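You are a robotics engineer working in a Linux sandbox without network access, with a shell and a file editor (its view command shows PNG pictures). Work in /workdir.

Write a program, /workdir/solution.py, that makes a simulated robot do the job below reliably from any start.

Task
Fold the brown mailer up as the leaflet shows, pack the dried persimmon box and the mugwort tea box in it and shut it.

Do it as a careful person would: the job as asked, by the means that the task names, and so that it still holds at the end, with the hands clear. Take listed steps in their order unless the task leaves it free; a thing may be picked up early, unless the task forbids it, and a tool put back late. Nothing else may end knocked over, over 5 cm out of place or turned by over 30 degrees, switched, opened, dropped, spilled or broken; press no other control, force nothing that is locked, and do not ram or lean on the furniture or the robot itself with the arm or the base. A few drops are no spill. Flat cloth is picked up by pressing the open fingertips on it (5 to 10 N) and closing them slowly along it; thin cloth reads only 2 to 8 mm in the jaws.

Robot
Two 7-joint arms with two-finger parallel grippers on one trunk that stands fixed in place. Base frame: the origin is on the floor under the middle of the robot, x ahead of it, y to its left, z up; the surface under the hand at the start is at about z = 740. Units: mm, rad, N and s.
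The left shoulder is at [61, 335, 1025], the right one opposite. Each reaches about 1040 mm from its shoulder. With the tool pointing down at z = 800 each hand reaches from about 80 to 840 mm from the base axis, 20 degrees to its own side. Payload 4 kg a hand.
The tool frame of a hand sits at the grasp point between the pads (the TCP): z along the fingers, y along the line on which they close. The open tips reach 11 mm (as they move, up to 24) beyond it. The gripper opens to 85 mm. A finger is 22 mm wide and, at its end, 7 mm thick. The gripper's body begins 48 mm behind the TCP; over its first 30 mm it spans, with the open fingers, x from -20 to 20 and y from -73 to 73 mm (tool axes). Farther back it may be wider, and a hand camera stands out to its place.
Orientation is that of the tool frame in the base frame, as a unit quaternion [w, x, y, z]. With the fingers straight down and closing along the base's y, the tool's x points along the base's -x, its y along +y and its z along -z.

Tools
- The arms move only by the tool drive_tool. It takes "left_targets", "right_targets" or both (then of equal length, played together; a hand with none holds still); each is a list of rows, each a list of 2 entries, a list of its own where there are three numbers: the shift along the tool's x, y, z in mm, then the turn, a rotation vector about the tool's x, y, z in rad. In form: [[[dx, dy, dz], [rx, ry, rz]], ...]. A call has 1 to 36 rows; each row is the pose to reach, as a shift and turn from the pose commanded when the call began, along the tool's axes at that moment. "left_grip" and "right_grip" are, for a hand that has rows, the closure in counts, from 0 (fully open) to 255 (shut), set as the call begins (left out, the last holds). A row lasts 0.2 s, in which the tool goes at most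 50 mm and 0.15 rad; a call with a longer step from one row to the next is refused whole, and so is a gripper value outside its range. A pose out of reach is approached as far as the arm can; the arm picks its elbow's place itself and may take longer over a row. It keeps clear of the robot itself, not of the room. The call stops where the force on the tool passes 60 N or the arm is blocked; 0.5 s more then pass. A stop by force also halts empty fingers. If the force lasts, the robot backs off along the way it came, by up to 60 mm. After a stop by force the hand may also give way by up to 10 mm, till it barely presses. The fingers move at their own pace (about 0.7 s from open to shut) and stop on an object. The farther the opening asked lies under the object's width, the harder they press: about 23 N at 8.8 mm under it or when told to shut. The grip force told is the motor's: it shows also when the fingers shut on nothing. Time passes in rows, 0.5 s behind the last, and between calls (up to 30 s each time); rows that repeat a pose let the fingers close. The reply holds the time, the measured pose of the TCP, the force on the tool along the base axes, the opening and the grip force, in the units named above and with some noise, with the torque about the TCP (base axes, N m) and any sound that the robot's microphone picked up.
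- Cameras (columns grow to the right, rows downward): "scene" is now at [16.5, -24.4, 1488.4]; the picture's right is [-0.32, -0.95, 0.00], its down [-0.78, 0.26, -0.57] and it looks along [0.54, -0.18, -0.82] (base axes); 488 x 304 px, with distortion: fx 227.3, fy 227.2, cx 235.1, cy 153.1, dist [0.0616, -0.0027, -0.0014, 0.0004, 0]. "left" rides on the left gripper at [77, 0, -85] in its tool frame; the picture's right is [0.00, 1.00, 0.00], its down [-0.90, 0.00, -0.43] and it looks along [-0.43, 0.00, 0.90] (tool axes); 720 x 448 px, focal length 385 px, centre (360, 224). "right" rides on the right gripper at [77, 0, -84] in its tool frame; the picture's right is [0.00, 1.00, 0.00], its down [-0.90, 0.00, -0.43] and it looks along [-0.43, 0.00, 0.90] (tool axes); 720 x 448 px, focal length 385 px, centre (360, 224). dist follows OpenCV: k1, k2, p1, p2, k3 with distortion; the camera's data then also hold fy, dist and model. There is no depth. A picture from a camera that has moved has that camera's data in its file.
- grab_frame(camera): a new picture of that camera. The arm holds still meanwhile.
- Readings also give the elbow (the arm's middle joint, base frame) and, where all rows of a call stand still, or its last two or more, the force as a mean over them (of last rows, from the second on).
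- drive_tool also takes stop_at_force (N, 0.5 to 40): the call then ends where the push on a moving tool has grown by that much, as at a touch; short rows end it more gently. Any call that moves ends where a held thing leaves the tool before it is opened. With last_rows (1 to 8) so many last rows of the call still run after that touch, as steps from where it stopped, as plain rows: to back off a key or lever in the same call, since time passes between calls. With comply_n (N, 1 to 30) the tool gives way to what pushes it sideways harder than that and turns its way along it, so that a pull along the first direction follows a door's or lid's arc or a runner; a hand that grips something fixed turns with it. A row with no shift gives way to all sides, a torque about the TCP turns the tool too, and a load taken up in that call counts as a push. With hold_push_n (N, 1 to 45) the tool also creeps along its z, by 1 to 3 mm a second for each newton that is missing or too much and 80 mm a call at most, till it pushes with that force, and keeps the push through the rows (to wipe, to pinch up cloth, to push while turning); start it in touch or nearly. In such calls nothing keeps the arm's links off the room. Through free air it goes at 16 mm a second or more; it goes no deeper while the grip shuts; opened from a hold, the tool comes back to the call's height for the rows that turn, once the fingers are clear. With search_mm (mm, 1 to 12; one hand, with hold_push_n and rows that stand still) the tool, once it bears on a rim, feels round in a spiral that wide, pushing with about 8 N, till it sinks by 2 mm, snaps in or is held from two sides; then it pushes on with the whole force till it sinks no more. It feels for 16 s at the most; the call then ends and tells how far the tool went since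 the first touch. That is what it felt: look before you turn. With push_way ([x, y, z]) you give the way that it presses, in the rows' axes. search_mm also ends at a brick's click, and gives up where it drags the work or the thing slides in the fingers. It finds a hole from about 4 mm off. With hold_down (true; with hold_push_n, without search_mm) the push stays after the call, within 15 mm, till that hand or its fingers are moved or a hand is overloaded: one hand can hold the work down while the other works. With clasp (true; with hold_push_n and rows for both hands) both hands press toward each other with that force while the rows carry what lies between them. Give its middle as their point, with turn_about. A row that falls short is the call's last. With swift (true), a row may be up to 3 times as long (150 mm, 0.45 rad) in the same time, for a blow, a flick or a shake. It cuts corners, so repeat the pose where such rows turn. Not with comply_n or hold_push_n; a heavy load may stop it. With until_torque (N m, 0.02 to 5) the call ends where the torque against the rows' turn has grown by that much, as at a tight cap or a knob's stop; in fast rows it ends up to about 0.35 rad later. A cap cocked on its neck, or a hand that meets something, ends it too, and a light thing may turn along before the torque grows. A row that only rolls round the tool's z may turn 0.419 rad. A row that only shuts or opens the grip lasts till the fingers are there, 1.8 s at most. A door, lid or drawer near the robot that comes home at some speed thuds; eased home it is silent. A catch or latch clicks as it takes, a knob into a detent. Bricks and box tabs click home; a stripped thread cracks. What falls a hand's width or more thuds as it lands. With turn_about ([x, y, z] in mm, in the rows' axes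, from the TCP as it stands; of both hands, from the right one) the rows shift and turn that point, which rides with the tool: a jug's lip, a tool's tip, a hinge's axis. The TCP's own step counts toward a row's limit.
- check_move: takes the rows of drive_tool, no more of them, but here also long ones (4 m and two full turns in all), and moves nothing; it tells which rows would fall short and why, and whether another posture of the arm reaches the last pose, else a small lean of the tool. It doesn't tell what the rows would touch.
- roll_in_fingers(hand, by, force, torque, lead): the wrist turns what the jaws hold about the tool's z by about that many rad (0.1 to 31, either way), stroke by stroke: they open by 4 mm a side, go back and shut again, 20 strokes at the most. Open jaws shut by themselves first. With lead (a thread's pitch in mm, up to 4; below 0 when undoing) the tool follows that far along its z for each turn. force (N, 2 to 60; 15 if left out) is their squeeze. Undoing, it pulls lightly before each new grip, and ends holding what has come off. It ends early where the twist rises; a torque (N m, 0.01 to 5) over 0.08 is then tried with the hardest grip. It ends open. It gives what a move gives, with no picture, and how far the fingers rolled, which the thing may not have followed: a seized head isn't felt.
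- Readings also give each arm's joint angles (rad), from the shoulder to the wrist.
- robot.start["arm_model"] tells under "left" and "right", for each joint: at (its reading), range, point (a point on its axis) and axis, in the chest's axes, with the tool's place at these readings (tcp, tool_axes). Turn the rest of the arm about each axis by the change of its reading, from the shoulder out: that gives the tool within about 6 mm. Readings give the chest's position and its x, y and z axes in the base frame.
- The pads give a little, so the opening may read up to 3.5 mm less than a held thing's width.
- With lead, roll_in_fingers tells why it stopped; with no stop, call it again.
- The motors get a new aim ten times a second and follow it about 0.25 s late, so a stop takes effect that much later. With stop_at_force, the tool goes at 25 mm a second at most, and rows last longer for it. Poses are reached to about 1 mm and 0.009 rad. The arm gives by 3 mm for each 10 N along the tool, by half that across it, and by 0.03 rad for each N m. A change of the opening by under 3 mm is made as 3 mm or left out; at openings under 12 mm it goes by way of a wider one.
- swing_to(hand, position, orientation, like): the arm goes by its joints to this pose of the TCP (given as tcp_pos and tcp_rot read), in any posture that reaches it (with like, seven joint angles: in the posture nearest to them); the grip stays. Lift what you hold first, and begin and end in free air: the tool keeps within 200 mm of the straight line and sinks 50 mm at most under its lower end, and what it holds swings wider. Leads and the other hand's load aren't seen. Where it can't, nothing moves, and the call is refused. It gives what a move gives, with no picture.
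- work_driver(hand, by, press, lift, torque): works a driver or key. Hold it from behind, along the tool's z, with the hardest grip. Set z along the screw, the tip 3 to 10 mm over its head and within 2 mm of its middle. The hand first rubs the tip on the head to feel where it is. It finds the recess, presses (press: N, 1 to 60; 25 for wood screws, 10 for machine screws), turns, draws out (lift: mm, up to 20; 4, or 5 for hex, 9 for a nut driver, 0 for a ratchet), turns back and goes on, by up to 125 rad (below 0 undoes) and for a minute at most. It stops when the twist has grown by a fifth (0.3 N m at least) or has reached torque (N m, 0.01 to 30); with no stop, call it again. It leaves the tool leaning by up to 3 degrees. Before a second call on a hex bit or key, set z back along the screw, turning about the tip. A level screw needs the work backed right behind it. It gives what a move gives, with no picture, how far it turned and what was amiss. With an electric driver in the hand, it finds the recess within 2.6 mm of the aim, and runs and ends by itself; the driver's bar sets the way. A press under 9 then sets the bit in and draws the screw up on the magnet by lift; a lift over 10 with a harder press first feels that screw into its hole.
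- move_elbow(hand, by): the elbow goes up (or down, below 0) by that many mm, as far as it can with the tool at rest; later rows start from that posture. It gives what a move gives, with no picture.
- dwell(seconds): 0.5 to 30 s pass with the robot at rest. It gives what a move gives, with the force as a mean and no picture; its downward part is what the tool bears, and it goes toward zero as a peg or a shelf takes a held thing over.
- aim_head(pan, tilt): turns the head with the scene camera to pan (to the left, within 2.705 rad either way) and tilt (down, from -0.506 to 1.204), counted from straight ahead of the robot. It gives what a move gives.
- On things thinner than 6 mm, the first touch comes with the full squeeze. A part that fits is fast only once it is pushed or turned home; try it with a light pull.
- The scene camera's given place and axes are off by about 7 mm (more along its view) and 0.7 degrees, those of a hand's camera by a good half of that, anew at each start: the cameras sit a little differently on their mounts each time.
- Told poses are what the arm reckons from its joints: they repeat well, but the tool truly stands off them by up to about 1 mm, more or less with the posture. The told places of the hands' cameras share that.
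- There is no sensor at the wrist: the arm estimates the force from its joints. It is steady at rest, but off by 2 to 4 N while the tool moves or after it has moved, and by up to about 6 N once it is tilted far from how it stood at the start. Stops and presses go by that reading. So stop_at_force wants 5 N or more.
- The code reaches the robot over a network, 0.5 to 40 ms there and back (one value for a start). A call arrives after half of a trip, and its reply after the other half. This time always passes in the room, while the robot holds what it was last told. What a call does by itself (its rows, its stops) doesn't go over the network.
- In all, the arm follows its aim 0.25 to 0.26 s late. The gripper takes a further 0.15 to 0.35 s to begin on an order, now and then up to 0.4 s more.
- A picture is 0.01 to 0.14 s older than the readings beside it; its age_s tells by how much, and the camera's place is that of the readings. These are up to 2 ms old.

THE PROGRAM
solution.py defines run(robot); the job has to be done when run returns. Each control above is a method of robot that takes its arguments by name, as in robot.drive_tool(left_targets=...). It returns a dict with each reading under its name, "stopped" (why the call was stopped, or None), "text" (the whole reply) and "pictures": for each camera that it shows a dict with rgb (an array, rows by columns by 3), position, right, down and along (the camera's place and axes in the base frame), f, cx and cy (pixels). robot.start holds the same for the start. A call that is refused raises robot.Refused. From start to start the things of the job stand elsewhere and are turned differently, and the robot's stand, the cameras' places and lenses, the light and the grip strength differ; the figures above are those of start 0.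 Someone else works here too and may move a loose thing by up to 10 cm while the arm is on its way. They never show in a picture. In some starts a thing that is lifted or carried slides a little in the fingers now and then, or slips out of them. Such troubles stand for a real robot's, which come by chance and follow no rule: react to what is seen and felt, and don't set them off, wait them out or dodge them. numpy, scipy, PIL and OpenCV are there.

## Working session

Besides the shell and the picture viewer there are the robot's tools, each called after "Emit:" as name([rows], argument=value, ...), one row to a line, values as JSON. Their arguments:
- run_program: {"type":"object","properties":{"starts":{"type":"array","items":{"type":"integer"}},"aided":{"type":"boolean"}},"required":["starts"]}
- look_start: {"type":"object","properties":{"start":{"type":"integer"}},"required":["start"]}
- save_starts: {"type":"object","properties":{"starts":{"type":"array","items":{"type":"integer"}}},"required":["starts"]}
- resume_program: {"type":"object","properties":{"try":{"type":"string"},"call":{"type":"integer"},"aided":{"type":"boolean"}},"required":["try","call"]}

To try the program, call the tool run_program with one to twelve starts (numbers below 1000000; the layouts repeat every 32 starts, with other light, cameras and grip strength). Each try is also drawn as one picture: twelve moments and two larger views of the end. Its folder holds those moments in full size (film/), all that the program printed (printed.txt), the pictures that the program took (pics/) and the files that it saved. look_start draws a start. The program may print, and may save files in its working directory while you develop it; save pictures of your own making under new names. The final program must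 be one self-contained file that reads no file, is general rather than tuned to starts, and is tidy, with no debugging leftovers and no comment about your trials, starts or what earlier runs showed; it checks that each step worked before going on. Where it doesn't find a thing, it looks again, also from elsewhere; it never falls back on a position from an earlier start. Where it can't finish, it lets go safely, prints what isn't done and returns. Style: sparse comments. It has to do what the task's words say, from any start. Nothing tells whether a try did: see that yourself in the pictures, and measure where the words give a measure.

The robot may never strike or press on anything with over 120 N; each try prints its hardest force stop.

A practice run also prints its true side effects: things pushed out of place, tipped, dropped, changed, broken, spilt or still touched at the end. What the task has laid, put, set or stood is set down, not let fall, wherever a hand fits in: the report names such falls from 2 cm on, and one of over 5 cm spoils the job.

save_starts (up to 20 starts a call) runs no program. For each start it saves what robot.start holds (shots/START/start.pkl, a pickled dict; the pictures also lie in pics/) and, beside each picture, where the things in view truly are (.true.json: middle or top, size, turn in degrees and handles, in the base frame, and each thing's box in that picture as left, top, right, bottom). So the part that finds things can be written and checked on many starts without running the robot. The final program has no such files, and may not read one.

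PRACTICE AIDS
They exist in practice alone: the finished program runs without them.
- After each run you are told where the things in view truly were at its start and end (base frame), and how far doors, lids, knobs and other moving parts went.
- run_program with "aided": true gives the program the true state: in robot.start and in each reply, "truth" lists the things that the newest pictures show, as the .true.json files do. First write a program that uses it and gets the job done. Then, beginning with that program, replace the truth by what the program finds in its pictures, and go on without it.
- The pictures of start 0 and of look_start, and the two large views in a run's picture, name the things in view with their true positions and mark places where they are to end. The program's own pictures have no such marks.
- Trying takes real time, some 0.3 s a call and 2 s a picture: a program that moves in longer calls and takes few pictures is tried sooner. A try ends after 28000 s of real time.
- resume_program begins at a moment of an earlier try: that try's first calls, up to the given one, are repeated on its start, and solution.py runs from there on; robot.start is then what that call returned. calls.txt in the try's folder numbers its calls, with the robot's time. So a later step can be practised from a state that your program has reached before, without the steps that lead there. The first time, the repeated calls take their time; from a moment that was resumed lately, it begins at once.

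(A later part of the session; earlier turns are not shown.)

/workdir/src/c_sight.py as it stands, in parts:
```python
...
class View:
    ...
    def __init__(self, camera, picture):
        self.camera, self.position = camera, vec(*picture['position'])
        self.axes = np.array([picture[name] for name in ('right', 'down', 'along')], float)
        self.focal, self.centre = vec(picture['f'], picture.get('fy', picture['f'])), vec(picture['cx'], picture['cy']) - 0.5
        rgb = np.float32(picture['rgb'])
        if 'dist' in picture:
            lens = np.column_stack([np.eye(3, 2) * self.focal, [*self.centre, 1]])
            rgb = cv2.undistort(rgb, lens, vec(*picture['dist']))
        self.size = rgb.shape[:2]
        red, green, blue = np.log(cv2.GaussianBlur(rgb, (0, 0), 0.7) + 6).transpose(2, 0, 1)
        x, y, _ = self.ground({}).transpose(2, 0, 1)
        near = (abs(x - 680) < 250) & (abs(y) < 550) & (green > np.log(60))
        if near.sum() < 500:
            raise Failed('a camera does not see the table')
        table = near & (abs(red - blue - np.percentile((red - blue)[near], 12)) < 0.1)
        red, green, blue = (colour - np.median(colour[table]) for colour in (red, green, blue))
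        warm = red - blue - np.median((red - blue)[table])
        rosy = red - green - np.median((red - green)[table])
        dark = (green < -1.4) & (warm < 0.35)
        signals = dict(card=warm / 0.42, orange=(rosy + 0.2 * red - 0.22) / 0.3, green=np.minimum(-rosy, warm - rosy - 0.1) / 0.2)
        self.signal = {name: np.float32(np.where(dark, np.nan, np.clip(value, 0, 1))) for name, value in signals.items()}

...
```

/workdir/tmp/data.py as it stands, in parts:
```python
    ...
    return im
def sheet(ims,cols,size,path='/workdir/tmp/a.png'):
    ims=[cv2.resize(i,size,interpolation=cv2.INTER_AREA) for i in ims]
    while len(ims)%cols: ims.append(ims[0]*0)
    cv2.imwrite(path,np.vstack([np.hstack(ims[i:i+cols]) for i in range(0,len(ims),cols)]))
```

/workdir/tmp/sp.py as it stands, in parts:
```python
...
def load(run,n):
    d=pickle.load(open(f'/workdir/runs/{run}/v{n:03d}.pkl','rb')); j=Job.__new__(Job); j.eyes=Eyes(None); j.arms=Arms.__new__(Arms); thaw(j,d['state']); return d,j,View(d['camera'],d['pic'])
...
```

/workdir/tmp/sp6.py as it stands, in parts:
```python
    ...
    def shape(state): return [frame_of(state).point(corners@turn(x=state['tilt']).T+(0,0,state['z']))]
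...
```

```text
truly, parts that move: brown mailer front wall turns from 90 (shut) to 0 (open) degrees: 0 at the start, 0 to 130.6 on the way, 89.4 at the end; brown mailer right front ear turns from 90 (shut) to 0 (open) degrees: -0 at the start, -0 to 154.7 on the way, 89.5 at the end; brown mailer left lid wing turns from 90 (shut) to 0 (open) degrees: 0 at the start, 0 to 165.8 on the way, 93.9 at the end; brown mailer left back ear turns from 90 (shut) to 0 (open) degrees: 0 at the start, -0.2 to 157.8 on the way, 89.5 at the end; brown mailer right outer wall turns from 90 (shut) to 0 (open) degrees: -0 at the start, -0.1 to 90.4 on the way, 89.6 at the end; brown mailer left front ear turns from 90 (shut) to 0 (open) degrees: -0 at the start, -0 to 150.1 on the way, 89.5 at the end; brown mailer right wall top turns from 90 (shut) to 0 (open) degrees: 0 at the start, 0 to 98.9 on the way, 90.6 at the end; brown mailer left inner wall turns from 90 (shut) to 0 (open) degrees: 0 at the start, 0 to 109.7 on the way, 87.9 at the end
The mailer is folded up, packed and shut.

start 229: the program ran to its end; ended at 842 s after 356 calls; force stops 0; side effects: none; picture: runs/072_start229/film.png
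truly, at the start (base frame, mm): brown mailer middle [561.0, 10.0, 741.0], turned -129.0 degrees; dried persimmon box middle [649.0, 379.0, 750.0], turned -88.0 degrees; brown mailer inside top [564.0, 7.0, 743.0], turned -129.0 degrees; mugwort tea box middle [677.0, -316.0, 749.0], turned -91.0 degrees; brown mailer right inner wall middle [436.0, -145.0, 741.0], turned to 0.0 degrees (shut 90.0, open 0.0); brown mailer right back ear middle [555.0, -141.0, 741.0], turned to 0.0 degrees (shut 90.0, open 0.0); brown mailer right wall top middle [458.0, -118.0, 741.0], turned to -0.0 degrees (shut 90.0, open 0.0); brown mailer left front ear middle [568.0, 160.0, 741.0], turned to -0.0 degrees (shut 90.0, open 0.0); brown mailer right outer wall middle [480.0, -91.0, 741.0], turned to -0.0 degrees (shut 90.0, open 0.0); brown mailer right lid wing middle [632.0, -189.0, 741.0], turned to 0.0 degrees (shut 90.0, open 0.0); brown mailer left wall top middle [665.0, 138.0, 741.0], turned to 0.0 degrees (shut 90.0, open 0.0); brown mailer left inner wall middle [687.0, 165.0, 741.0], turned to 0.0 degrees (shut 90.0, open 0.0); brown mailer right front ear middle [416.0, -28.0, 741.0], turned to -0.0 degrees (shut 90.0, open 0.0); brown mailer front wall middle [491.0, 66.0, 741.0], turned to 0.0 degrees (shut 90.0, open 0.0); brown mailer left outer wall middle [643.0, 111.0, 741.0], turned to -0.0 degrees (shut 90.0, open 0.0); brown mailer back wall middle [632.0, -47.0, 741.0], turned to -0.0 degrees (shut 90.0, open 0.0)
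truly, at the end (base frame, mm): brown mailer middle [523.0, 1.0, 741.0], turned -88.0 degrees; brown mailer right wall top middle [526.0, -94.0, 805.0], turned to 90.0 degrees (shut 90.0, open 0.0); brown mailer left wall top middle [519.0, 96.0, 804.0], turned to 91.0 degrees (shut 90.0, open 0.0); brown mailer right outer wall middle [526.0, -97.0, 773.0], turned to 89.6 degrees (shut 90.0, open 0.0); brown mailer left outer wall middle [519.0, 100.0, 773.0], turned to 89.6 degrees (shut 90.0, open 0.0); brown mailer right lid wing middle [526.0, -84.0, 781.0], turned to 93.9 degrees (shut 90.0, open 0.0); brown mailer left lid wing middle [520.0, 86.0, 781.0], turned to 94.6 degrees (shut 90.0, open 0.0); brown mailer right inner wall middle [526.0, -90.0, 774.0], turned to 89.4 degrees (shut 90.0, open 0.0); brown mailer left inner wall middle [520.0, 92.0, 773.0], turned to 88.4 degrees (shut 90.0, open 0.0); brown mailer lid middle [524.0, 1.0, 804.0], turned to 89.8 degrees (shut 90.0, open 0.0); brown mailer tuck flap middle [467.0, -1.0, 775.0], turned to 89.9 degrees (shut 90.0, open 0.0); brown mailer front wall middle [464.0, -1.0, 773.0], turned to 89.4 degrees (shut 90.0, open 0.0); brown mailer back wall middle [581.0, 3.0, 773.0], turned to 90.8 degrees (shut 90.0, open 0.0)
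truly, parts that move: brown mailer right inner wall turns from 90 (shut) to 0 (open) degrees: 0 at the start, 0 to 109 on the way, 89.4 at the end; brown mailer right back ear turns from 90 (shut) to 0 (open) degrees: 0 at the start, -0.4 to 156.7 on the way, 89.5 at the end; brown mailer right wall top turns from 90 (shut) to 0 (open) degrees: -0 at the start, -0.1 to 98.9 on the way, 90 at the end; brown mailer left front ear turns from 90 (shut) to 0 (open) degrees: -0 at the start, -0.1 to 151 on the way, 89.5 at the end; brown mailer right outer wall turns from 90 (shut) to 0 (open) degrees: -0 at the start, -0.1 to 90.4 on the way, 89.6 at the end; brown mailer right lid wing turns from 90 (shut) to 0 (open) degrees: 0 at the start, -27.6 to 164.8 on the way, 93.9 at the end; brown mailer left wall top turns from 90 (shut) to 0 (open) degrees: 0 at the start, 0 to 98.5 on the way, 91 at the end; brown mailer left inner wall turns from 90 (shut) to 0 (open) degrees: 0 at the start, 0 to 109.8 on the way, 88.4 at the end
The mailer is folded up, packed and shut.

start 230: the program ran to its end; ended at 780 s after 328 calls; force stops 0; side effects: none; picture: runs/072_start230/film.png
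truly, at the start (base frame, mm): brown mailer middle [598.0, -187.0, 741.0], turned -99.0 degrees; dried persimmon box middle [730.0, 195.0, 750.0], turned -90.0 degrees; brown mailer inside top [602.0, -187.0, 743.0], turned -99.0 degrees; mugwort tea box middle [730.0, -475.0, 749.0], turned -90.0 degrees; brown mailer right inner wall middle [567.0, -383.0, 741.0], turned to 0.0 degrees (shut 90.0, open 0.0); brown mailer right wall top middle [572.0, -349.0, 741.0], turned to 0.0 degrees (shut 90.0, open 0.0); brown mailer right outer wall middle [578.0, -315.0, 741.0], turned to -0.0 degrees (shut 90.0, open 0.0); brown mailer right front ear middle [491.0, -292.0, 741.0], turned to -0.0 degrees (shut 90.0, open 0.0); brown mailer right back ear middle [667.0, -320.0, 741.0], turned to 0.0 degrees (shut 90.0, open 0.0); brown mailer left front ear middle [529.0, -53.0, 741.0], turned to -0.0 degrees (shut 90.0, open 0.0); brown mailer front wall middle [509.0, -172.0, 741.0], turned to 0.0 degrees (shut 90.0, open 0.0); brown mailer right lid wing middle [759.0, -324.0, 741.0], turned to 0.0 degrees (shut 90.0, open 0.0); brown mailer back wall middle [688.0, -201.0, 741.0], turned to -0.0 degrees (shut 90.0, open 0.0); brown mailer left inner wall middle [629.0, 10.0, 741.0], turned to 0.0 degrees (shut 90.0, open 0.0); brown mailer left wall top middle [624.0, -24.0, 741.0], turned to 0.0 degrees (shut 90.0, open 0.0); brown mailer left outer wall middle [618.0, -58.0, 741.0], turned to -0.0 degrees (shut 90.0, open 0.0)
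truly, at the end (base frame, mm): brown mailer middle [570.0, -52.0, 741.0], turned -88.0 degrees; brown mailer left wall top middle [566.0, 44.0, 804.0], turned to 91.0 degrees (shut 90.0, open 0.0); brown mailer right wall top middle [574.0, -147.0, 804.0], turned to 90.8 degrees (shut 90.0, open 0.0); brown mailer left outer wall middle [566.0, 47.0, 773.0], turned to 89.6 degrees (shut 90.0, open 0.0); brown mailer right outer wall middle [574.0, -150.0, 773.0], turned to 89.6 degrees (shut 90.0, open 0.0); brown mailer left lid wing middle [567.0, 34.0, 780.0], turned to 94.1 degrees (shut 90.0, open 0.0); brown mailer right lid wing middle [574.0, -137.0, 780.0], turned to 94.3 degrees (shut 90.0, open 0.0); brown mailer left inner wall middle [566.0, 40.0, 773.0], turned to 88.3 degrees (shut 90.0, open 0.0); brown mailer right inner wall middle [574.0, -143.0, 773.0], turned to 88.6 degrees (shut 90.0, open 0.0); brown mailer lid middle [571.0, -52.0, 804.0], turned to 90.2 degrees (shut 90.0, open 0.0); brown mailer tuck flap middle [514.0, -54.0, 774.0], turned to 89.5 degrees (shut 90.0, open 0.0); brown mailer front wall middle [511.0, -54.0, 773.0], turned to 89.4 degrees (shut 90.0, open 0.0); brown mailer back wall middle [628.0, -49.0, 773.0], turned to 90.8 degrees (shut 90.0, open 0.0)
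truly, parts that move: brown mailer right inner wall turns from 90 (shut) to 0 (open) degrees: 0 at the start, 0 to 109.4 on the way, 88.6 at the end; brown mailer right wall top turns from 90 (shut) to 0 (open) degrees: 0 at the start, 0 to 98.9 on the way, 90.8 at the end; brown mailer right outer wall turns from 90 (shut) to 0 (open) degrees: -0 at the start, -0.1 to 90.4 on the way, 89.6 at the end; brown mailer right front ear turns from 90 (shut) to 0 (open) degrees: -0 at the start, -0 to 156.5 on the way, 89.5 at the end; brown mailer right back ear turns from 90 (shut) to 0 (open) degrees: 0 at the start, -0.5 to 152.7 on the way, 89.5 at the end; brown mailer left front ear turns from 90 (shut) to 0 (open) degrees: -0 at the start, -0 to 151.8 on the way, 89.5 at the end; brown mailer front wall turns from 90 (shut) to 0 (open) degrees: 0 at the start, 0 to 128.5 on the way, 89.4 at the end; brown mailer right lid wing turns from 90 (shut) to 0 (open) degrees: 0 at the start, -26.6 to 165.1 on the way, 94.3 at the end
The mailer is folded up, packed and shut.

start 231: the program ran to its end; ended at 758 s after 319 calls; force stops 0; side effects: none; picture: runs/072_start231/film.png
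truly, at the start (base frame, mm): brown mailer middle [552.0, 25.0, 741.0], turned -105.0 degrees; dried persimmon box middle [680.0, 295.0, 750.0], turned -90.0 degrees; brown mailer inside top [556.0, 24.0, 743.0], turned -105.0 degrees; mugwort tea box middle [680.0, -375.0, 749.0], turned -90.0 degrees; brown mailer right inner wall middle [501.0, -168.0, 741.0], turned to 0.0 degrees (shut 90.0, open 0.0); brown mailer right wall top middle [510.0, -135.0, 741.0], turned to 0.0 degrees (shut 90.0, open 0.0); brown mailer right outer wall middle [519.0, -101.0, 741.0], turned to -0.0 degrees (shut 90.0, open 0.0); brown mailer right back ear middle [607.0, -115.0, 741.0], turned to 0.0 degrees (shut 90.0, open 0.0); brown mailer left front ear middle [497.0, 165.0, 741.0], turned to -0.0 degrees (shut 90.0, open 0.0); brown mailer right front ear middle [435.0, -69.0, 741.0], turned to -0.0 degrees (shut 90.0, open 0.0); brown mailer front wall middle [465.0, 48.0, 741.0], turned to 0.0 degrees (shut 90.0, open 0.0); brown mailer left outer wall middle [586.0, 150.0, 741.0], turned to -0.0 degrees (shut 90.0, open 0.0); brown mailer right lid wing middle [698.0, -128.0, 741.0], turned to 0.0 degrees (shut 90.0, open 0.0); brown mailer left wall top middle [595.0, 184.0, 741.0], turned to 0.0 degrees (shut 90.0, open 0.0); brown mailer left inner wall middle [603.0, 217.0, 741.0], turned to 0.0 degrees (shut 90.0, open 0.0); brown mailer back wall middle [640.0, 1.0, 741.0], turned to -0.0 degrees (shut 90.0, open 0.0)
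truly, at the end (base frame, mm): brown mailer left wall top middle [516.0, 94.0, 804.0], turned to 90.8 degrees (shut 90.0, open 0.0); brown mailer right wall top middle [527.0, -96.0, 804.0], turned to 90.5 degrees (shut 90.0, open 0.0); brown mailer left outer wall middle [516.0, 97.0, 773.0], turned to 89.6 degrees (shut 90.0, open 0.0); brown mailer right outer wall middle [527.0, -99.0, 773.0], turned to 89.6 degrees (shut 90.0, open 0.0); brown mailer left lid wing middle [517.0, 84.0, 780.0], turned to 95.1 degrees (shut 90.0, open 0.0); brown mailer right lid wing middle [526.0, -86.0, 780.0], turned to 94.1 degrees (shut 90.0, open 0.0); brown mailer left inner wall middle [516.0, 90.0, 773.0], turned to 88.6 degrees (shut 90.0, open 0.0); brown mailer right inner wall middle [526.0, -92.0, 773.0], turned to 88.9 degrees (shut 90.0, open 0.0); brown mailer lid middle [522.0, -1.0, 803.0], turned to 90.3 degrees (shut 90.0, open 0.0); brown mailer tuck flap middle [465.0, -4.0, 774.0], turned to 89.3 degrees (shut 90.0, open 0.0); brown mailer front wall middle [462.0, -4.0, 773.0], turned to 89.4 degrees (shut 90.0, open 0.0); brown mailer back wall middle [580.0, 2.0, 773.0], turned to 90.8 degrees (shut 90.0, open 0.0)
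truly, parts that move: brown mailer right inner wall turns from 90 (shut) to 0 (open) degrees: 0 at the start, 0 to 109.4 on the way, 88.9 at the end; brown mailer right wall top turns from 90 (shut) to 0 (open) degrees: 0 at the start, -0.1 to 98.9 on the way, 90.5 at the end; brown mailer right outer wall turns from 90 (shut) to 0 (open) degrees: -0 at the start, -0.1 to 90.4 on the way, 89.6 at the end; brown mailer right back ear turns from 90 (shut) to 0 (open) degrees: 0 at the start, -0.1 to 153.5 on the way, 89.5 at the end; brown mailer left front ear turns from 90 (shut) to 0 (open) degrees: -0 at the start, -0 to 154.3 on the way, 89.5 at the end; brown mailer right front ear turns from 90 (shut) to 0 (open) degrees: -0 at the start, -0 to 158.3 on the way, 89.5 at the end; brown mailer front wall turns from 90 (shut) to 0 (open) degrees: 0 at the start, 0 to 131.4 on the way, 89.4 at the end; brown mailer left outer wall turns from 90 (shut) to 0 (open) degrees: -0 at the start, -0.1 to 90.4 on the way, 89.6 at the end
The mailer is folded up, packed and shut.

start 232: the program ran to its end; ended at 781 s after 329 calls; force stops 0; side effects: none; picture: runs/072_start232/film.png
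truly, at the start (base frame, mm): brown mailer middle [622.0, -70.0, 741.0], turned -85.0 degrees; dried persimmon box middle [680.0, 295.0, 750.0], turned -90.0 degrees; brown mailer inside top [626.0, -69.0, 743.0], turned -85.0 degrees; mugwort tea box middle [680.0, -375.0, 749.0], turned -90.0 degrees; brown mailer right front ear middle [543.0, -198.0, 741.0], turned to -0.0 degrees (shut 90.0, open 0.0); brown mailer left inner wall middle [605.0, 129.0, 741.0], turned to 0.0 degrees (shut 90.0, open 0.0); brown mailer left wall top middle [608.0, 95.0, 741.0], turned to 0.0 degrees (shut 90.0, open 0.0); brown mailer right wall top middle [636.0, -234.0, 741.0], turned to 0.0 degrees (shut 90.0, open 0.0); brown mailer right inner wall middle [639.0, -268.0, 741.0], turned to 0.0 degrees (shut 90.0, open 0.0); brown mailer right outer wall middle [633.0, -199.0, 741.0], turned to -0.0 degrees (shut 90.0, open 0.0); brown mailer left front ear middle [523.0, 43.0, 741.0], turned to -0.0 degrees (shut 90.0, open 0.0); brown mailer left outer wall middle [611.0, 60.0, 741.0], turned to -0.0 degrees (shut 90.0, open 0.0); brown mailer front wall middle [532.0, -77.0, 741.0], turned to 0.0 degrees (shut 90.0, open 0.0); brown mailer left back ear middle [700.0, 59.0, 741.0], turned to 0.0 degrees (shut 90.0, open 0.0); brown mailer right back ear middle [721.0, -183.0, 741.0], turned to 0.0 degrees (shut 90.0, open 0.0); brown mailer back wall middle [712.0, -62.0, 741.0], turned to -0.0 degrees (shut 90.0, open 0.0)
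truly, at the end (base frame, mm): brown mailer left wall top middle [521.0, 89.0, 804.0], turned to 91.2 degrees (shut 90.0, open 0.0); brown mailer right wall top middle [528.0, -101.0, 804.0], turned to 90.6 degrees (shut 90.0, open 0.0); brown mailer left outer wall middle [521.0, 93.0, 773.0], turned to 89.6 degrees (shut 90.0, open 0.0); brown mailer right outer wall middle [528.0, -104.0, 773.0], turned to 89.6 degrees (shut 90.0, open 0.0); brown mailer left lid wing middle [521.0, 79.0, 780.0], turned to 94.3 degrees (shut 90.0, open 0.0); brown mailer right lid wing middle [528.0, -91.0, 780.0], turned to 95.3 degrees (shut 90.0, open 0.0); brown mailer left inner wall middle [521.0, 86.0, 773.0], turned to 88.2 degrees (shut 90.0, open 0.0); brown mailer right inner wall middle [528.0, -97.0, 773.0], turned to 88.7 degrees (shut 90.0, open 0.0); brown mailer lid middle [525.0, -6.0, 804.0], turned to 89.9 degrees (shut 90.0, open 0.0); brown mailer tuck flap middle [468.0, -8.0, 775.0], turned to 89.7 degrees (shut 90.0, open 0.0); brown mailer front wall middle [465.0, -8.0, 773.0], turned to 89.4 degrees (shut 90.0, open 0.0); brown mailer back wall middle [583.0, -3.0, 773.0], turned to 90.8 degrees (shut 90.0, open 0.0)
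truly, parts that move: brown mailer right front ear turns from 90 (shut) to 0 (open) degrees: -0 at the start, -0 to 156.6 on the way, 89.5 at the end; brown mailer left inner wall turns from 90 (shut) to 0 (open) degrees: 0 at the start, 0 to 109.7 on the way, 88.2 at the end; brown mailer left wall top turns from 90 (shut) to 0 (open) degrees: 0 at the start, -0.1 to 98 on the way, 91.2 at the end; brown mailer right wall top turns from 90 (shut) to 0 (open) degrees: 0 at the start, -0.1 to 99.1 on the way, 90.6 at the end; brown mailer right inner wall turns from 90 (shut) to 0 (open) degrees: 0 at the start, 0 to 107.8 on the way, 88.7 at the end; brown mailer right outer wall turns from 90 (shut) to 0 (open) degrees: -0 at the start, -0.1 to 90.4 on the way, 89.6 at the end; brown mailer left front ear turns from 90 (shut) to 0 (open) degrees: -0 at the start, -0 to 150.8 on the way, 89.5 at the end; brown mailer left outer wall turns from 90 (shut) to 0 (open) degrees: -0 at the start, -0.1 to 90.4 on the way, 89.6 at the end
The mailer is folded up, packed and shut.

start 233: the program ran to its end; ended at 784 s after 330 calls; force stops 0; side effects: none; picture: runs/072_start233/film.png
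truly, at the start (base frame, mm): brown mailer middle [579.0, -48.0, 741.0], turned -100.0 degrees; dried persimmon box middle [648.0, 324.0, 750.0], turned -92.0 degrees; brown mailer inside top [582.0, -49.0, 743.0], turned -100.0 degrees; mugwort tea box middle [680.0, -375.0, 749.0], turned -90.0 degrees; brown mailer right wall top middle [550.0, -210.0, 741.0], turned to 0.0 degrees (shut 90.0, open 0.0); brown mailer right inner wall middle [544.0, -244.0, 741.0], turned to 0.0 degrees (shut 90.0, open 0.0); brown mailer right outer wall middle [556.0, -176.0, 741.0], turned to -0.0 degrees (shut 90.0, open 0.0); brown mailer right front ear middle [470.0, -152.0, 741.0], turned to -0.0 degrees (shut 90.0, open 0.0); brown mailer left front ear middle [512.0, 87.0, 741.0], turned to -0.0 degrees (shut 90.0, open 0.0); brown mailer right back ear middle [645.0, -183.0, 741.0], turned to 0.0 degrees (shut 90.0, open 0.0); brown mailer left wall top middle [607.0, 115.0, 741.0], turned to 0.0 degrees (shut 90.0, open 0.0); brown mailer left outer wall middle [601.0, 80.0, 741.0], turned to -0.0 degrees (shut 90.0, open 0.0); brown mailer front wall middle [490.0, -32.0, 741.0], turned to 0.0 degrees (shut 90.0, open 0.0); brown mailer left inner wall middle [613.0, 148.0, 741.0], turned to 0.0 degrees (shut 90.0, open 0.0); brown mailer back wall middle [668.0, -64.0, 741.0], turned to -0.0 degrees (shut 90.0, open 0.0); brown mailer right lid wing middle [737.0, -188.0, 741.0], turned to 0.0 degrees (shut 90.0, open 0.0)
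truly, at the end (base frame, mm): brown mailer left wall top middle [514.0, 99.0, 804.0], turned to 91.5 degrees (shut 90.0, open 0.0); brown mailer right wall top middle [524.0, -91.0, 804.0], turned to 90.5 degrees (shut 90.0, open 0.0); brown mailer left outer wall middle [514.0, 103.0, 773.0], turned to 89.6 degrees (shut 90.0, open 0.0); brown mailer right outer wall middle [524.0, -94.0, 773.0], turned to 89.6 degrees (shut 90.0, open 0.0); brown mailer left lid wing middle [514.0, 89.0, 781.0], turned to 95.7 degrees (shut 90.0, open 0.0); brown mailer right lid wing middle [524.0, -80.0, 781.0], turned to 95.5 degrees (shut 90.0, open 0.0); brown mailer left inner wall middle [514.0, 96.0, 773.0], turned to 87.8 degrees (shut 90.0, open 0.0); brown mailer lid middle [520.0, 4.0, 804.0], turned to 89.2 degrees (shut 90.0, open 0.0); brown mailer tuck flap middle [463.0, 1.0, 776.0], turned to 90.4 degrees (shut 90.0, open 0.0); brown mailer front wall middle [460.0, 1.0, 773.0], turned to 89.4 degrees (shut 90.0, open 0.0); brown mailer back wall middle [578.0, 8.0, 773.0], turned to 90.8 degrees (shut 90.0, open 0.0)
truly, parts that move: brown mailer right wall top turns from 90 (shut) to 0 (open) degrees: 0 at the start, 0 to 99.2 on the way, 90.5 at the end; brown mailer right inner wall turns from 90 (shut) to 0 (open) degrees: 0 at the start, 0 to 105.8 on the way, 88.8 at the end; brown mailer right outer wall turns from 90 (shut) to 0 (open) degrees: -0 at the start, -0.1 to 90.4 on the way, 89.6 at the end; brown mailer right front ear turns from 90 (shut) to 0 (open) degrees: -0 at the start, -0 to 157.2 on the way, 89.5 at the end; brown mailer left front ear turns from 90 (shut) to 0 (open) degrees: -0 at the start, -0 to 153.8 on the way, 89.5 at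 the end; brown mailer right back ear turns from 90 (shut) to 0 (open) degrees: 0 at the start, -3.6 to 155.8 on the way, 89.5 at the end; brown mailer left wall top turns from 90 (shut) to 0 (open) degrees: 0 at the start, -0.2 to 99 on the way, 91.5 at the end; brown mailer left outer wall turns from 90 (shut) to 0 (open) degrees: -0 at the start, -0.1 to 90.4 on the way, 89.6 at the end
The mailer is folded up, packed and shut.

start 234: the program ran to its end; ended at 763 s after 316 calls; force stops 0; side effects: none; picture: runs/072_start234/film.png
truly, at the start (base frame, mm): brown mailer middle [559.0, -22.0, 741.0], turned -74.0 degrees; dried persimmon box middle [647.0, 331.0, 750.0], turned -82.0 degrees; brown mailer inside top [563.0, -20.0, 743.0], turned -74.0 degrees; mugwort tea box middle [676.0, -372.0, 749.0], turned -86.0 degrees; brown mailer left inner wall middle [505.0, 170.0, 741.0], turned to 0.0 degrees (shut 90.0, open 0.0); brown mailer left wall top middle [515.0, 137.0, 741.0], turned to 0.0 degrees (shut 90.0, open 0.0); brown mailer right front ear middle [506.0, -162.0, 741.0], turned to -0.0 degrees (shut 90.0, open 0.0); brown mailer left outer wall middle [524.0, 104.0, 741.0], turned to -0.0 degrees (shut 90.0, open 0.0); brown mailer right wall top middle [604.0, -180.0, 741.0], turned to 0.0 degrees (shut 90.0, open 0.0); brown mailer right inner wall middle [613.0, -213.0, 741.0], turned to 0.0 degrees (shut 90.0, open 0.0); brown mailer right outer wall middle [594.0, -147.0, 741.0], turned to -0.0 degrees (shut 90.0, open 0.0); brown mailer left back ear middle [612.0, 119.0, 741.0], turned to 0.0 degrees (shut 90.0, open 0.0); brown mailer left front ear middle [441.0, 71.0, 741.0], turned to -0.0 degrees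 (shut 90.0, open 0.0); brown mailer front wall middle [472.0, -46.0, 741.0], turned to 0.0 degrees (shut 90.0, open 0.0); brown mailer left lid wing middle [703.0, 133.0, 741.0], turned to 0.0 degrees (shut 90.0, open 0.0); brown mailer right back ear middle [678.0, -114.0, 741.0], turned to 0.0 degrees (shut 90.0, open 0.0)
truly, at the end (base frame, mm): brown mailer middle [522.0, -4.0, 741.0], turned -91.0 degrees; brown mailer left wall top middle [524.0, 91.0, 804.0], turned to 91.0 degrees (shut 90.0, open 0.0); brown mailer right wall top middle [519.0, -99.0, 804.0], turned to 90.8 degrees (shut 90.0, open 0.0); brown mailer left outer wall middle [524.0, 95.0, 773.0], turned to 89.6 degrees (shut 90.0, open 0.0); brown mailer right outer wall middle [519.0, -103.0, 773.0], turned to 89.6 degrees (shut 90.0, open 0.0); brown mailer left lid wing middle [524.0, 81.0, 781.0], turned to 95.1 degrees (shut 90.0, open 0.0); brown mailer right lid wing middle [520.0, -89.0, 781.0], turned to 93.7 degrees (shut 90.0, open 0.0); brown mailer left inner wall middle [524.0, 87.0, 773.0], turned to 88.3 degrees (shut 90.0, open 0.0); brown mailer lid middle [522.0, -4.0, 804.0], turned to 89.3 degrees (shut 90.0, open 0.0); brown mailer tuck flap middle [465.0, -3.0, 776.0], turned to 90.4 degrees (shut 90.0, open 0.0); brown mailer front wall middle [462.0, -3.0, 773.0], turned to 89.4 degrees (shut 90.0, open 0.0); brown mailer back wall middle [580.0, -5.0, 773.0], turned to 90.8 degrees (shut 90.0, open 0.0)
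truly, parts that move: brown mailer left inner wall turns from 90 (shut) to 0 (open) degrees: 0 at the start, 0 to 109 on the way, 88.3 at the end; brown mailer left wall top turns from 90 (shut) to 0 (open) degrees: 0 at the start, 0 to 98.9 on the way, 91 at the end; brown mailer right front ear turns from 90 (shut) to 0 (open) degrees: -0 at the start, -0 to 156.6 on the way, 89.5 at the end; brown mailer left outer wall turns from 90 (shut) to 0 (open) degrees: -0 at the start, -0.1 to 90.4 on the way, 89.6 at the end; brown mailer right wall top turns from 90 (shut) to 0 (open) degrees: 0 at the start, -0.1 to 98.9 on the way, 90.8 at the end; brown mailer right inner wall turns from 90 (shut) to 0 (open) degrees: 0 at the start, 0 to 109.4 on the way, 88.6 at the end; brown mailer right outer wall turns from 90 (shut) to 0 (open) degrees: -0 at the start, -0.1 to 90.4 on the way, 89.6 at the end; brown mailer left back ear turns from 90 (shut) to 0 (open) degrees: 0 at the start, -1.3 to 151.9 on the way, 89.5 at the end
The mailer is folded up, packed and shut.
```

```bash
cd /workdir; cat > tmp/ends.py <<'E'
import glob,json,sys,cv2,numpy as np
ims=[]
for r in sorted(glob.glob(f'runs/{sys.argv[1]}_start*')):
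    best=None
    for f in sorted(glob.glob(r+'/pics/*_right.json')):
        j=json.load(open(f))
        if j['position'][2]>990 and abs(j['along'][0])<0.15 and j['along'][1]>0.35 and j['along'][1]<0.5 and j['position'][0]<600 and j['position'][1]>-220: best=f
    a=cv2.imread(best.replace('.json','.png'))[:,180:560] if best else np.zeros((448,380,3),np.uint8)
    b=cv2.imread(sorted(glob.glob(r+'/film/*'))[-1]); h,w=b.shape[:2]
    c=cv2.imread(sorted(glob.glob(r+'/pics/*_left.png'))[-2])[:,100:620]
    im=np.hstack([cv2.resize(a,(190,224)),cv2.resize(c,(260,224))]); cv2.putText(im,r[-3:],(4,18),0,0.6,(0,255,255),2); ims.append(im)
while len(ims)%4: ims.append(ims[0]*0)
cv2.imwrite('tmp/a.png',np.vstack([np.hstack(ims[i:i+4]) for i in range(0,len(ims),4)]))
E
python3 tmp/ends.py 072; for s in 226 227 229 223; do echo "$s: $(awk '$4=="grab_frame"{printf "%s ",$1} $4=="swing_to"{printf "S%s ",$1}' runs/072_start$s/calls.txt)"; done
```

```text
226: 1 S2 S3 5 6 8 9 11 12 19 43 48 56 70 78 92 99 105 115 125 148 155 161 169 189 S194 200 202 204 213 216 S221 227 229 231 240 243 253 263 S268 274 284 305 313 315 
227: 1 S2 S3 5 6 8 9 11 12 19 43 48 56 70 78 92 99 105 115 125 152 159 165 S168 S174 176 181 188 194 202 223 S228 234 236 238 247 250 S255 261 263 265 274 277 287 297 S302 308 318 338 346 348 
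229: 1 S2 S3 5 6 8 9 11 12 19 25 31 55 60 68 82 90 104 111 117 127 137 159 166 172 180 200 S205 211 213 215 S222 S228 230 233 S235 241 243 245 254 257 S262 268 270 272 281 284 294 304 S309 315 325 345 353 355 
223: 1 S2 S3 5 6 8 9 11 12 19 21 27 33 57 62 70 84 92 106 113 119 129 139 160 167 173 181 204 S209 215 217 219 228 231 S236 242 244 246 248 250 259 262 272 282 S287 293 303 324 332 334 
```

View /workdir/tmp/a.png

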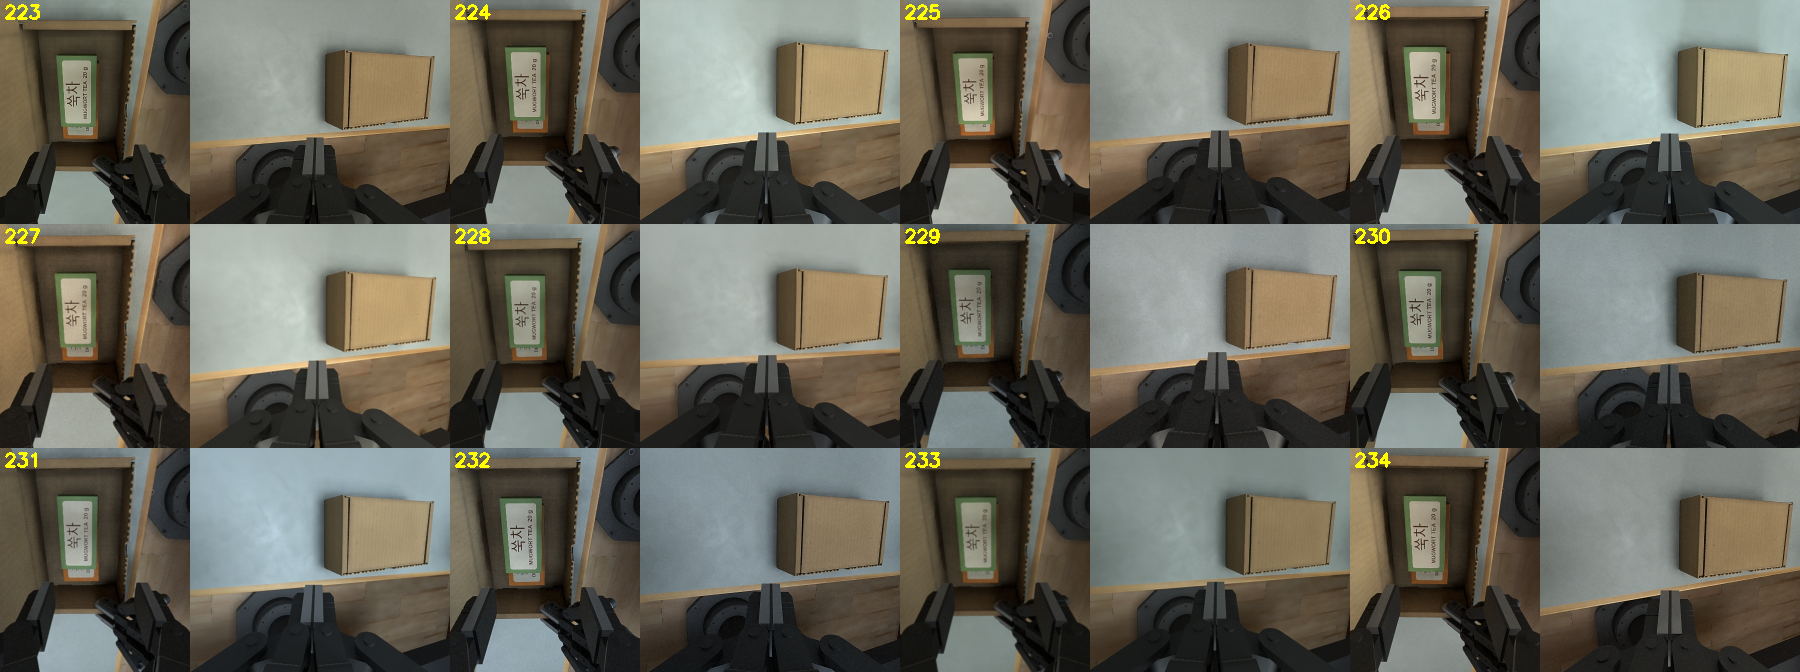

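```bash
cd /workdir && cmp solution.py tmp/final_v2.py && echo same && wc -l solution.py && grep -nE "open\(|truth|pickle|imwrite|\.save\(|np\.load|start [0-9]|trial" solution.py; ls runs | tail -14; ls runs/072_start229 runs/072_start229/pics; cat runs/072_start229/printed.txt; cat runs/072_start227/printed.txt; sed -n '205,245p' runs/072_start229/calls.txt | cut -c1-260
```

```text
same
1220 solution.py
071_start221
071_start222
072_start223
072_start224
072_start225
072_start226
072_start227
072_start228
072_start229
072_start230
072_start231
072_start232
072_start233
072_start234
runs/072_start229:
calls.txt
film
film.png
pics
printed.txt
solution.py

runs/072_start229/pics:
000_left.json
000_left.png
000_right.json
000_right.png
000_scene.json
000_scene.png
001_scene.json
001_scene.png
007_left.json
007_left.png
008_right.json
008_right.png
011_left.json
011_left.png
012_right.json
012_right.png
014_right.json
014_right.png
015_left.json
015_left.png
025_right.json
025_right.png
032_right.json
032_right.png
040_right.json
040_right.png
072_right.json
072_right.png
078_right.json
078_right.png
088_right.json
088_right.png
105_right.json
105_right.png
115_left.json
115_left.png
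131_left.json
131_left.png
139_left.json
139_left.png
146_left.json
146_left.png
157_left.json
157_left.png
169_left.json
169_left.png
193_right.json
193_right.png
200_right.json
200_right.png
207_right.json
207_right.png
216_right.json
216_right.png
238_left.json
238_left.png
250_left.json
250_left.png
252_left.json
252_left.png
254_left.json
254_left.png
270_left.json
270_left.png
273_left.json
273_left.png
282_left.json
282_left.png
284_left.json
284_left.png
286_left.json
286_left.png
295_left.json
295_left.png
299_left.json
299_left.png
310_right.json
310_right.png
313_right.json
313_right.png
315_right.json
315_right.png
324_right.json
324_right.png
327_right.json
327_right.png
338_right.json
338_right.png
349_right.json
349_right.png
360_left.json
360_left.png
371_left.json
371_left.png
392_left.json
392_left.png
401_left.json
401_left.png
403_left.json
403_left.png
The mailer is folded up, packed and shut.
The mailer is folded up, packed and shut.
205 489.3 s swing_to
206 497.1 s drive_tool
207 498.3 s drive_tool
208 499.6 s drive_tool
209 501.0 s drive_tool
210 501.7 s drive_tool
211 501.8 s grab_frame
212 505.6 s drive_tool
213 505.7 s grab_frame
214 507.1 s drive_tool
215 507.1 s grab_frame
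216 509.0 s drive_tool
217 510.9 s drive_tool
218 511.8 s drive_tool
219 512.5 s drive_tool
220 513.7 s drive_tool
221 514.8 s drive_tool
222 516.8 s swing_to
223 517.9 s drive_tool
224 520.1 s drive_tool
225 525.1 s drive_tool
226 526.2 s drive_tool
227 527.4 s drive_tool
228 533.4 s swing_to
229 535.5 s drive_tool
230 535.5 s grab_frame
231 537.0 s drive_tool
232 539.9 s drive_tool
233 539.9 s grab_frame
234 541.8 s drive_tool
235 542.6 s swing_to
236 550.4 s drive_tool
237 551.6 s drive_tool
238 553.0 s drive_tool
239 554.3 s drive_tool
240 555.0 s drive_tool
241 555.1 s grab_frame
242 559.2 s drive_tool
243 559.2 s grab_frame
244 560.5 s drive_tool
245 560.5 s grab_frame
```

```bash
cd /workdir && ls src && grep -n "def " solution.py | sed -n '1,220p'
```

```text
a_core.py
b_model.py
c_sight.py
core0.py
dev0.py
kin0.py
m_job.py
25:def vec(*a):
29:def unit(v):
33:def sin(deg):
37:def cos(deg):
41:def turn(x=0.0, y=0.0, z=0.0):
46:def rotvec(R):
53:def attitude(side, roll=0.0, tilt=0.0, lean=0.0):
58:def attitude_angles(side, R):
64:def tip_reach(opening):
69:def counts(opening):
76:    def __init__(self, x, y, yaw):
79:    def point(self, p):
82:    def local(self, p):
85:    def pose(self, p, R, tool_point=(0, 0, 0)):
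89:    def tip(self, p, R, opening=0.0):
92:    def low_tip(self, p, R):
102:    def __init__(self, robot):
107:    def call(self, control, **arguments):
114:    def read(self, side, name):
117:    def pose(self, side):
121:    def correct(self, side, error):
126:    def lag(self, side):
130:    def level(self, side, depth):
135:    def between(side, a, b):
141:        def at(t):
149:    def rows(self, ways, step):
161:    def move(self, ways, step=45.0, opening=None, rest=0, touch=None, carrying=False):
187:    def swing(self, side, pose):
194:    def wrist_flipped(self, side):
197:    def raise_elbow(self, side):
200:    def go(self, side, *way, opening=None, **options):
203:    def grip(self, side, opening):
206:    def grips(self, side, least, most):
209:    def shifted(self, side, by):
213:    def backed(self, side, mm):
217:    def wait(self, seconds):
220:    def wait_till(self, done, seconds=12):
242:def oblong(x0, x1, y0, y1):
246:def panels():
272:def slab(outline, thickness):
280:def placements(angles):
290:def carried(name, angles, p, R=np.eye(3)):
301:def mailer(state):
307:def block(corners):
312:def frame_of(state):
316:def sample(image, uv):
324:    def __init__(self, camera, picture):
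346:    def mounted(self, state):
351:    def project(self, points, state):
356:    def ground(self, state, z=0.0):
363:    def cover(self, slabs, state):
369:    def outline(self, slabs, state):
389:    def edges(self, signal, uv, normals, reach):
400:def fit(views, shape, signal, start, spread, reaches=(16, 12, 8, 5, 4, 3, 3)):
427:def search(view, shape, signal, state, span, turns):
451:    def __init__(self, robot):
456:    def view(self, camera):
459:    def state(self, frame, folds=None):
463:    def scan(self):
475:    def calibrate(self, views):
491:    def locate(self, view, folds):
500:    def evidence(self, view):
505:    def support(self, view, state):
508:    def gauge(self, view, name, angles):
513:    def shortfall(self, view, state, expected, shares):
527:    def track(self, view, expected, shares):
542:    def spot(self, view, item, level=0.0):
557:    def summit(self, view, item, place):
562:    def match(self, view, item, place, level, **freedoms):
574:def apart(a, b):
579:def walls(back, front, spread):
583:def side_wall(side, outer, top, inner, spread):
588:    def __init__(self, robot):
594:    def box(self):
597:    def steps(self):
599:        def shows(side, folds, shares=SHARES):
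623:    def attempt(self, action, done, tries=4):
638:    def clear(self):
653:    def withdraw(self, side):
662:    def stand(self):
666:    def park(self, side, y=330):
669:    def vantage(self, side, frame=None):
672:    def beside(self, side, y=140):
676:    def stand_by(self, side):
681:    def look(self, side, expected=None, shares=()):
693:    def find(self, item, side):
706:    def survey(self):
730:    def side_of(self, place):
735:    def press(self, side, x, y, R, give=15.0):
740:    def lift_off(self, side, up=35.0):
743:    def hold(self, side, take):
750:    def release(self):
760:    def hold_floor(self, side):
773:    def hold_ears(self, side):
777:        def at(z, opening):
792:    def bear(self, side, firmly):
797:    def hold_wall_top(self, side):
806:    def hold_wall(self, side):
821:    def squared(self, slack=1.0):
825:    def square_up(self):
829:        def tips(box, z):
848:    def peel(self, side, R, x, crease, radius, angle):
850:        def at(a, r, z=0.0):
860:    def raise_back(self):
870:        def wing(back, lid, fold, twist=0.0, depth=0.0):
875:        def through(*knots):
895:    def pinch(self, side, pose):
900:    def raise_front(self):
907:        def nose(x, z):
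910:        def under(a):
914:        def behind(a, r=43.0):
925:    def fold_ears(self, side):
931:            def at(inward, out):
934:            def sweep(a):
944:    def raise_side(self, side):
951:        def tip(y, z, tilt):
954:        def sweep(a):
963:    def crease_side(self, side):
968:        def corner(outer, top, inner, tilt, sink=0.0):
983:    def roll_side(self, side):
988:        def pad(y, z, opening, tilt=0.0, roll=0.0):
1016:    def tabs_home(self, side):
1020:    def locked(self, side):
1026:    def draw_near(self, side, item):
1030:        def at(x, z):
1039:    def dislodge(self, side, item):
1044:        def at(y, z):
1053:    def approach(self, side, item):
1082:    def pack(self, item):
1088:        def at(x, y, height):
1104:    def packed(self, item):
1120:    def fold_tuck(self):
1124:        def flap(fold, y=57.0, lid=0.0):
1137:    def fold_wing(self, side):
1142:        def tips(x, y, opening):
1145:        def sweep(a):
1158:    def on_lid(self, angle, above=0.0):
1162:    def shut_lid(self):
1167:        def astride(lid, tuck, opening, lean=0.0):
1188:    def bear_on_lid(self, seconds):
1196:    def press_lid(self):
1200:    def lid_flush(self):
1209:def run(robot):
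```

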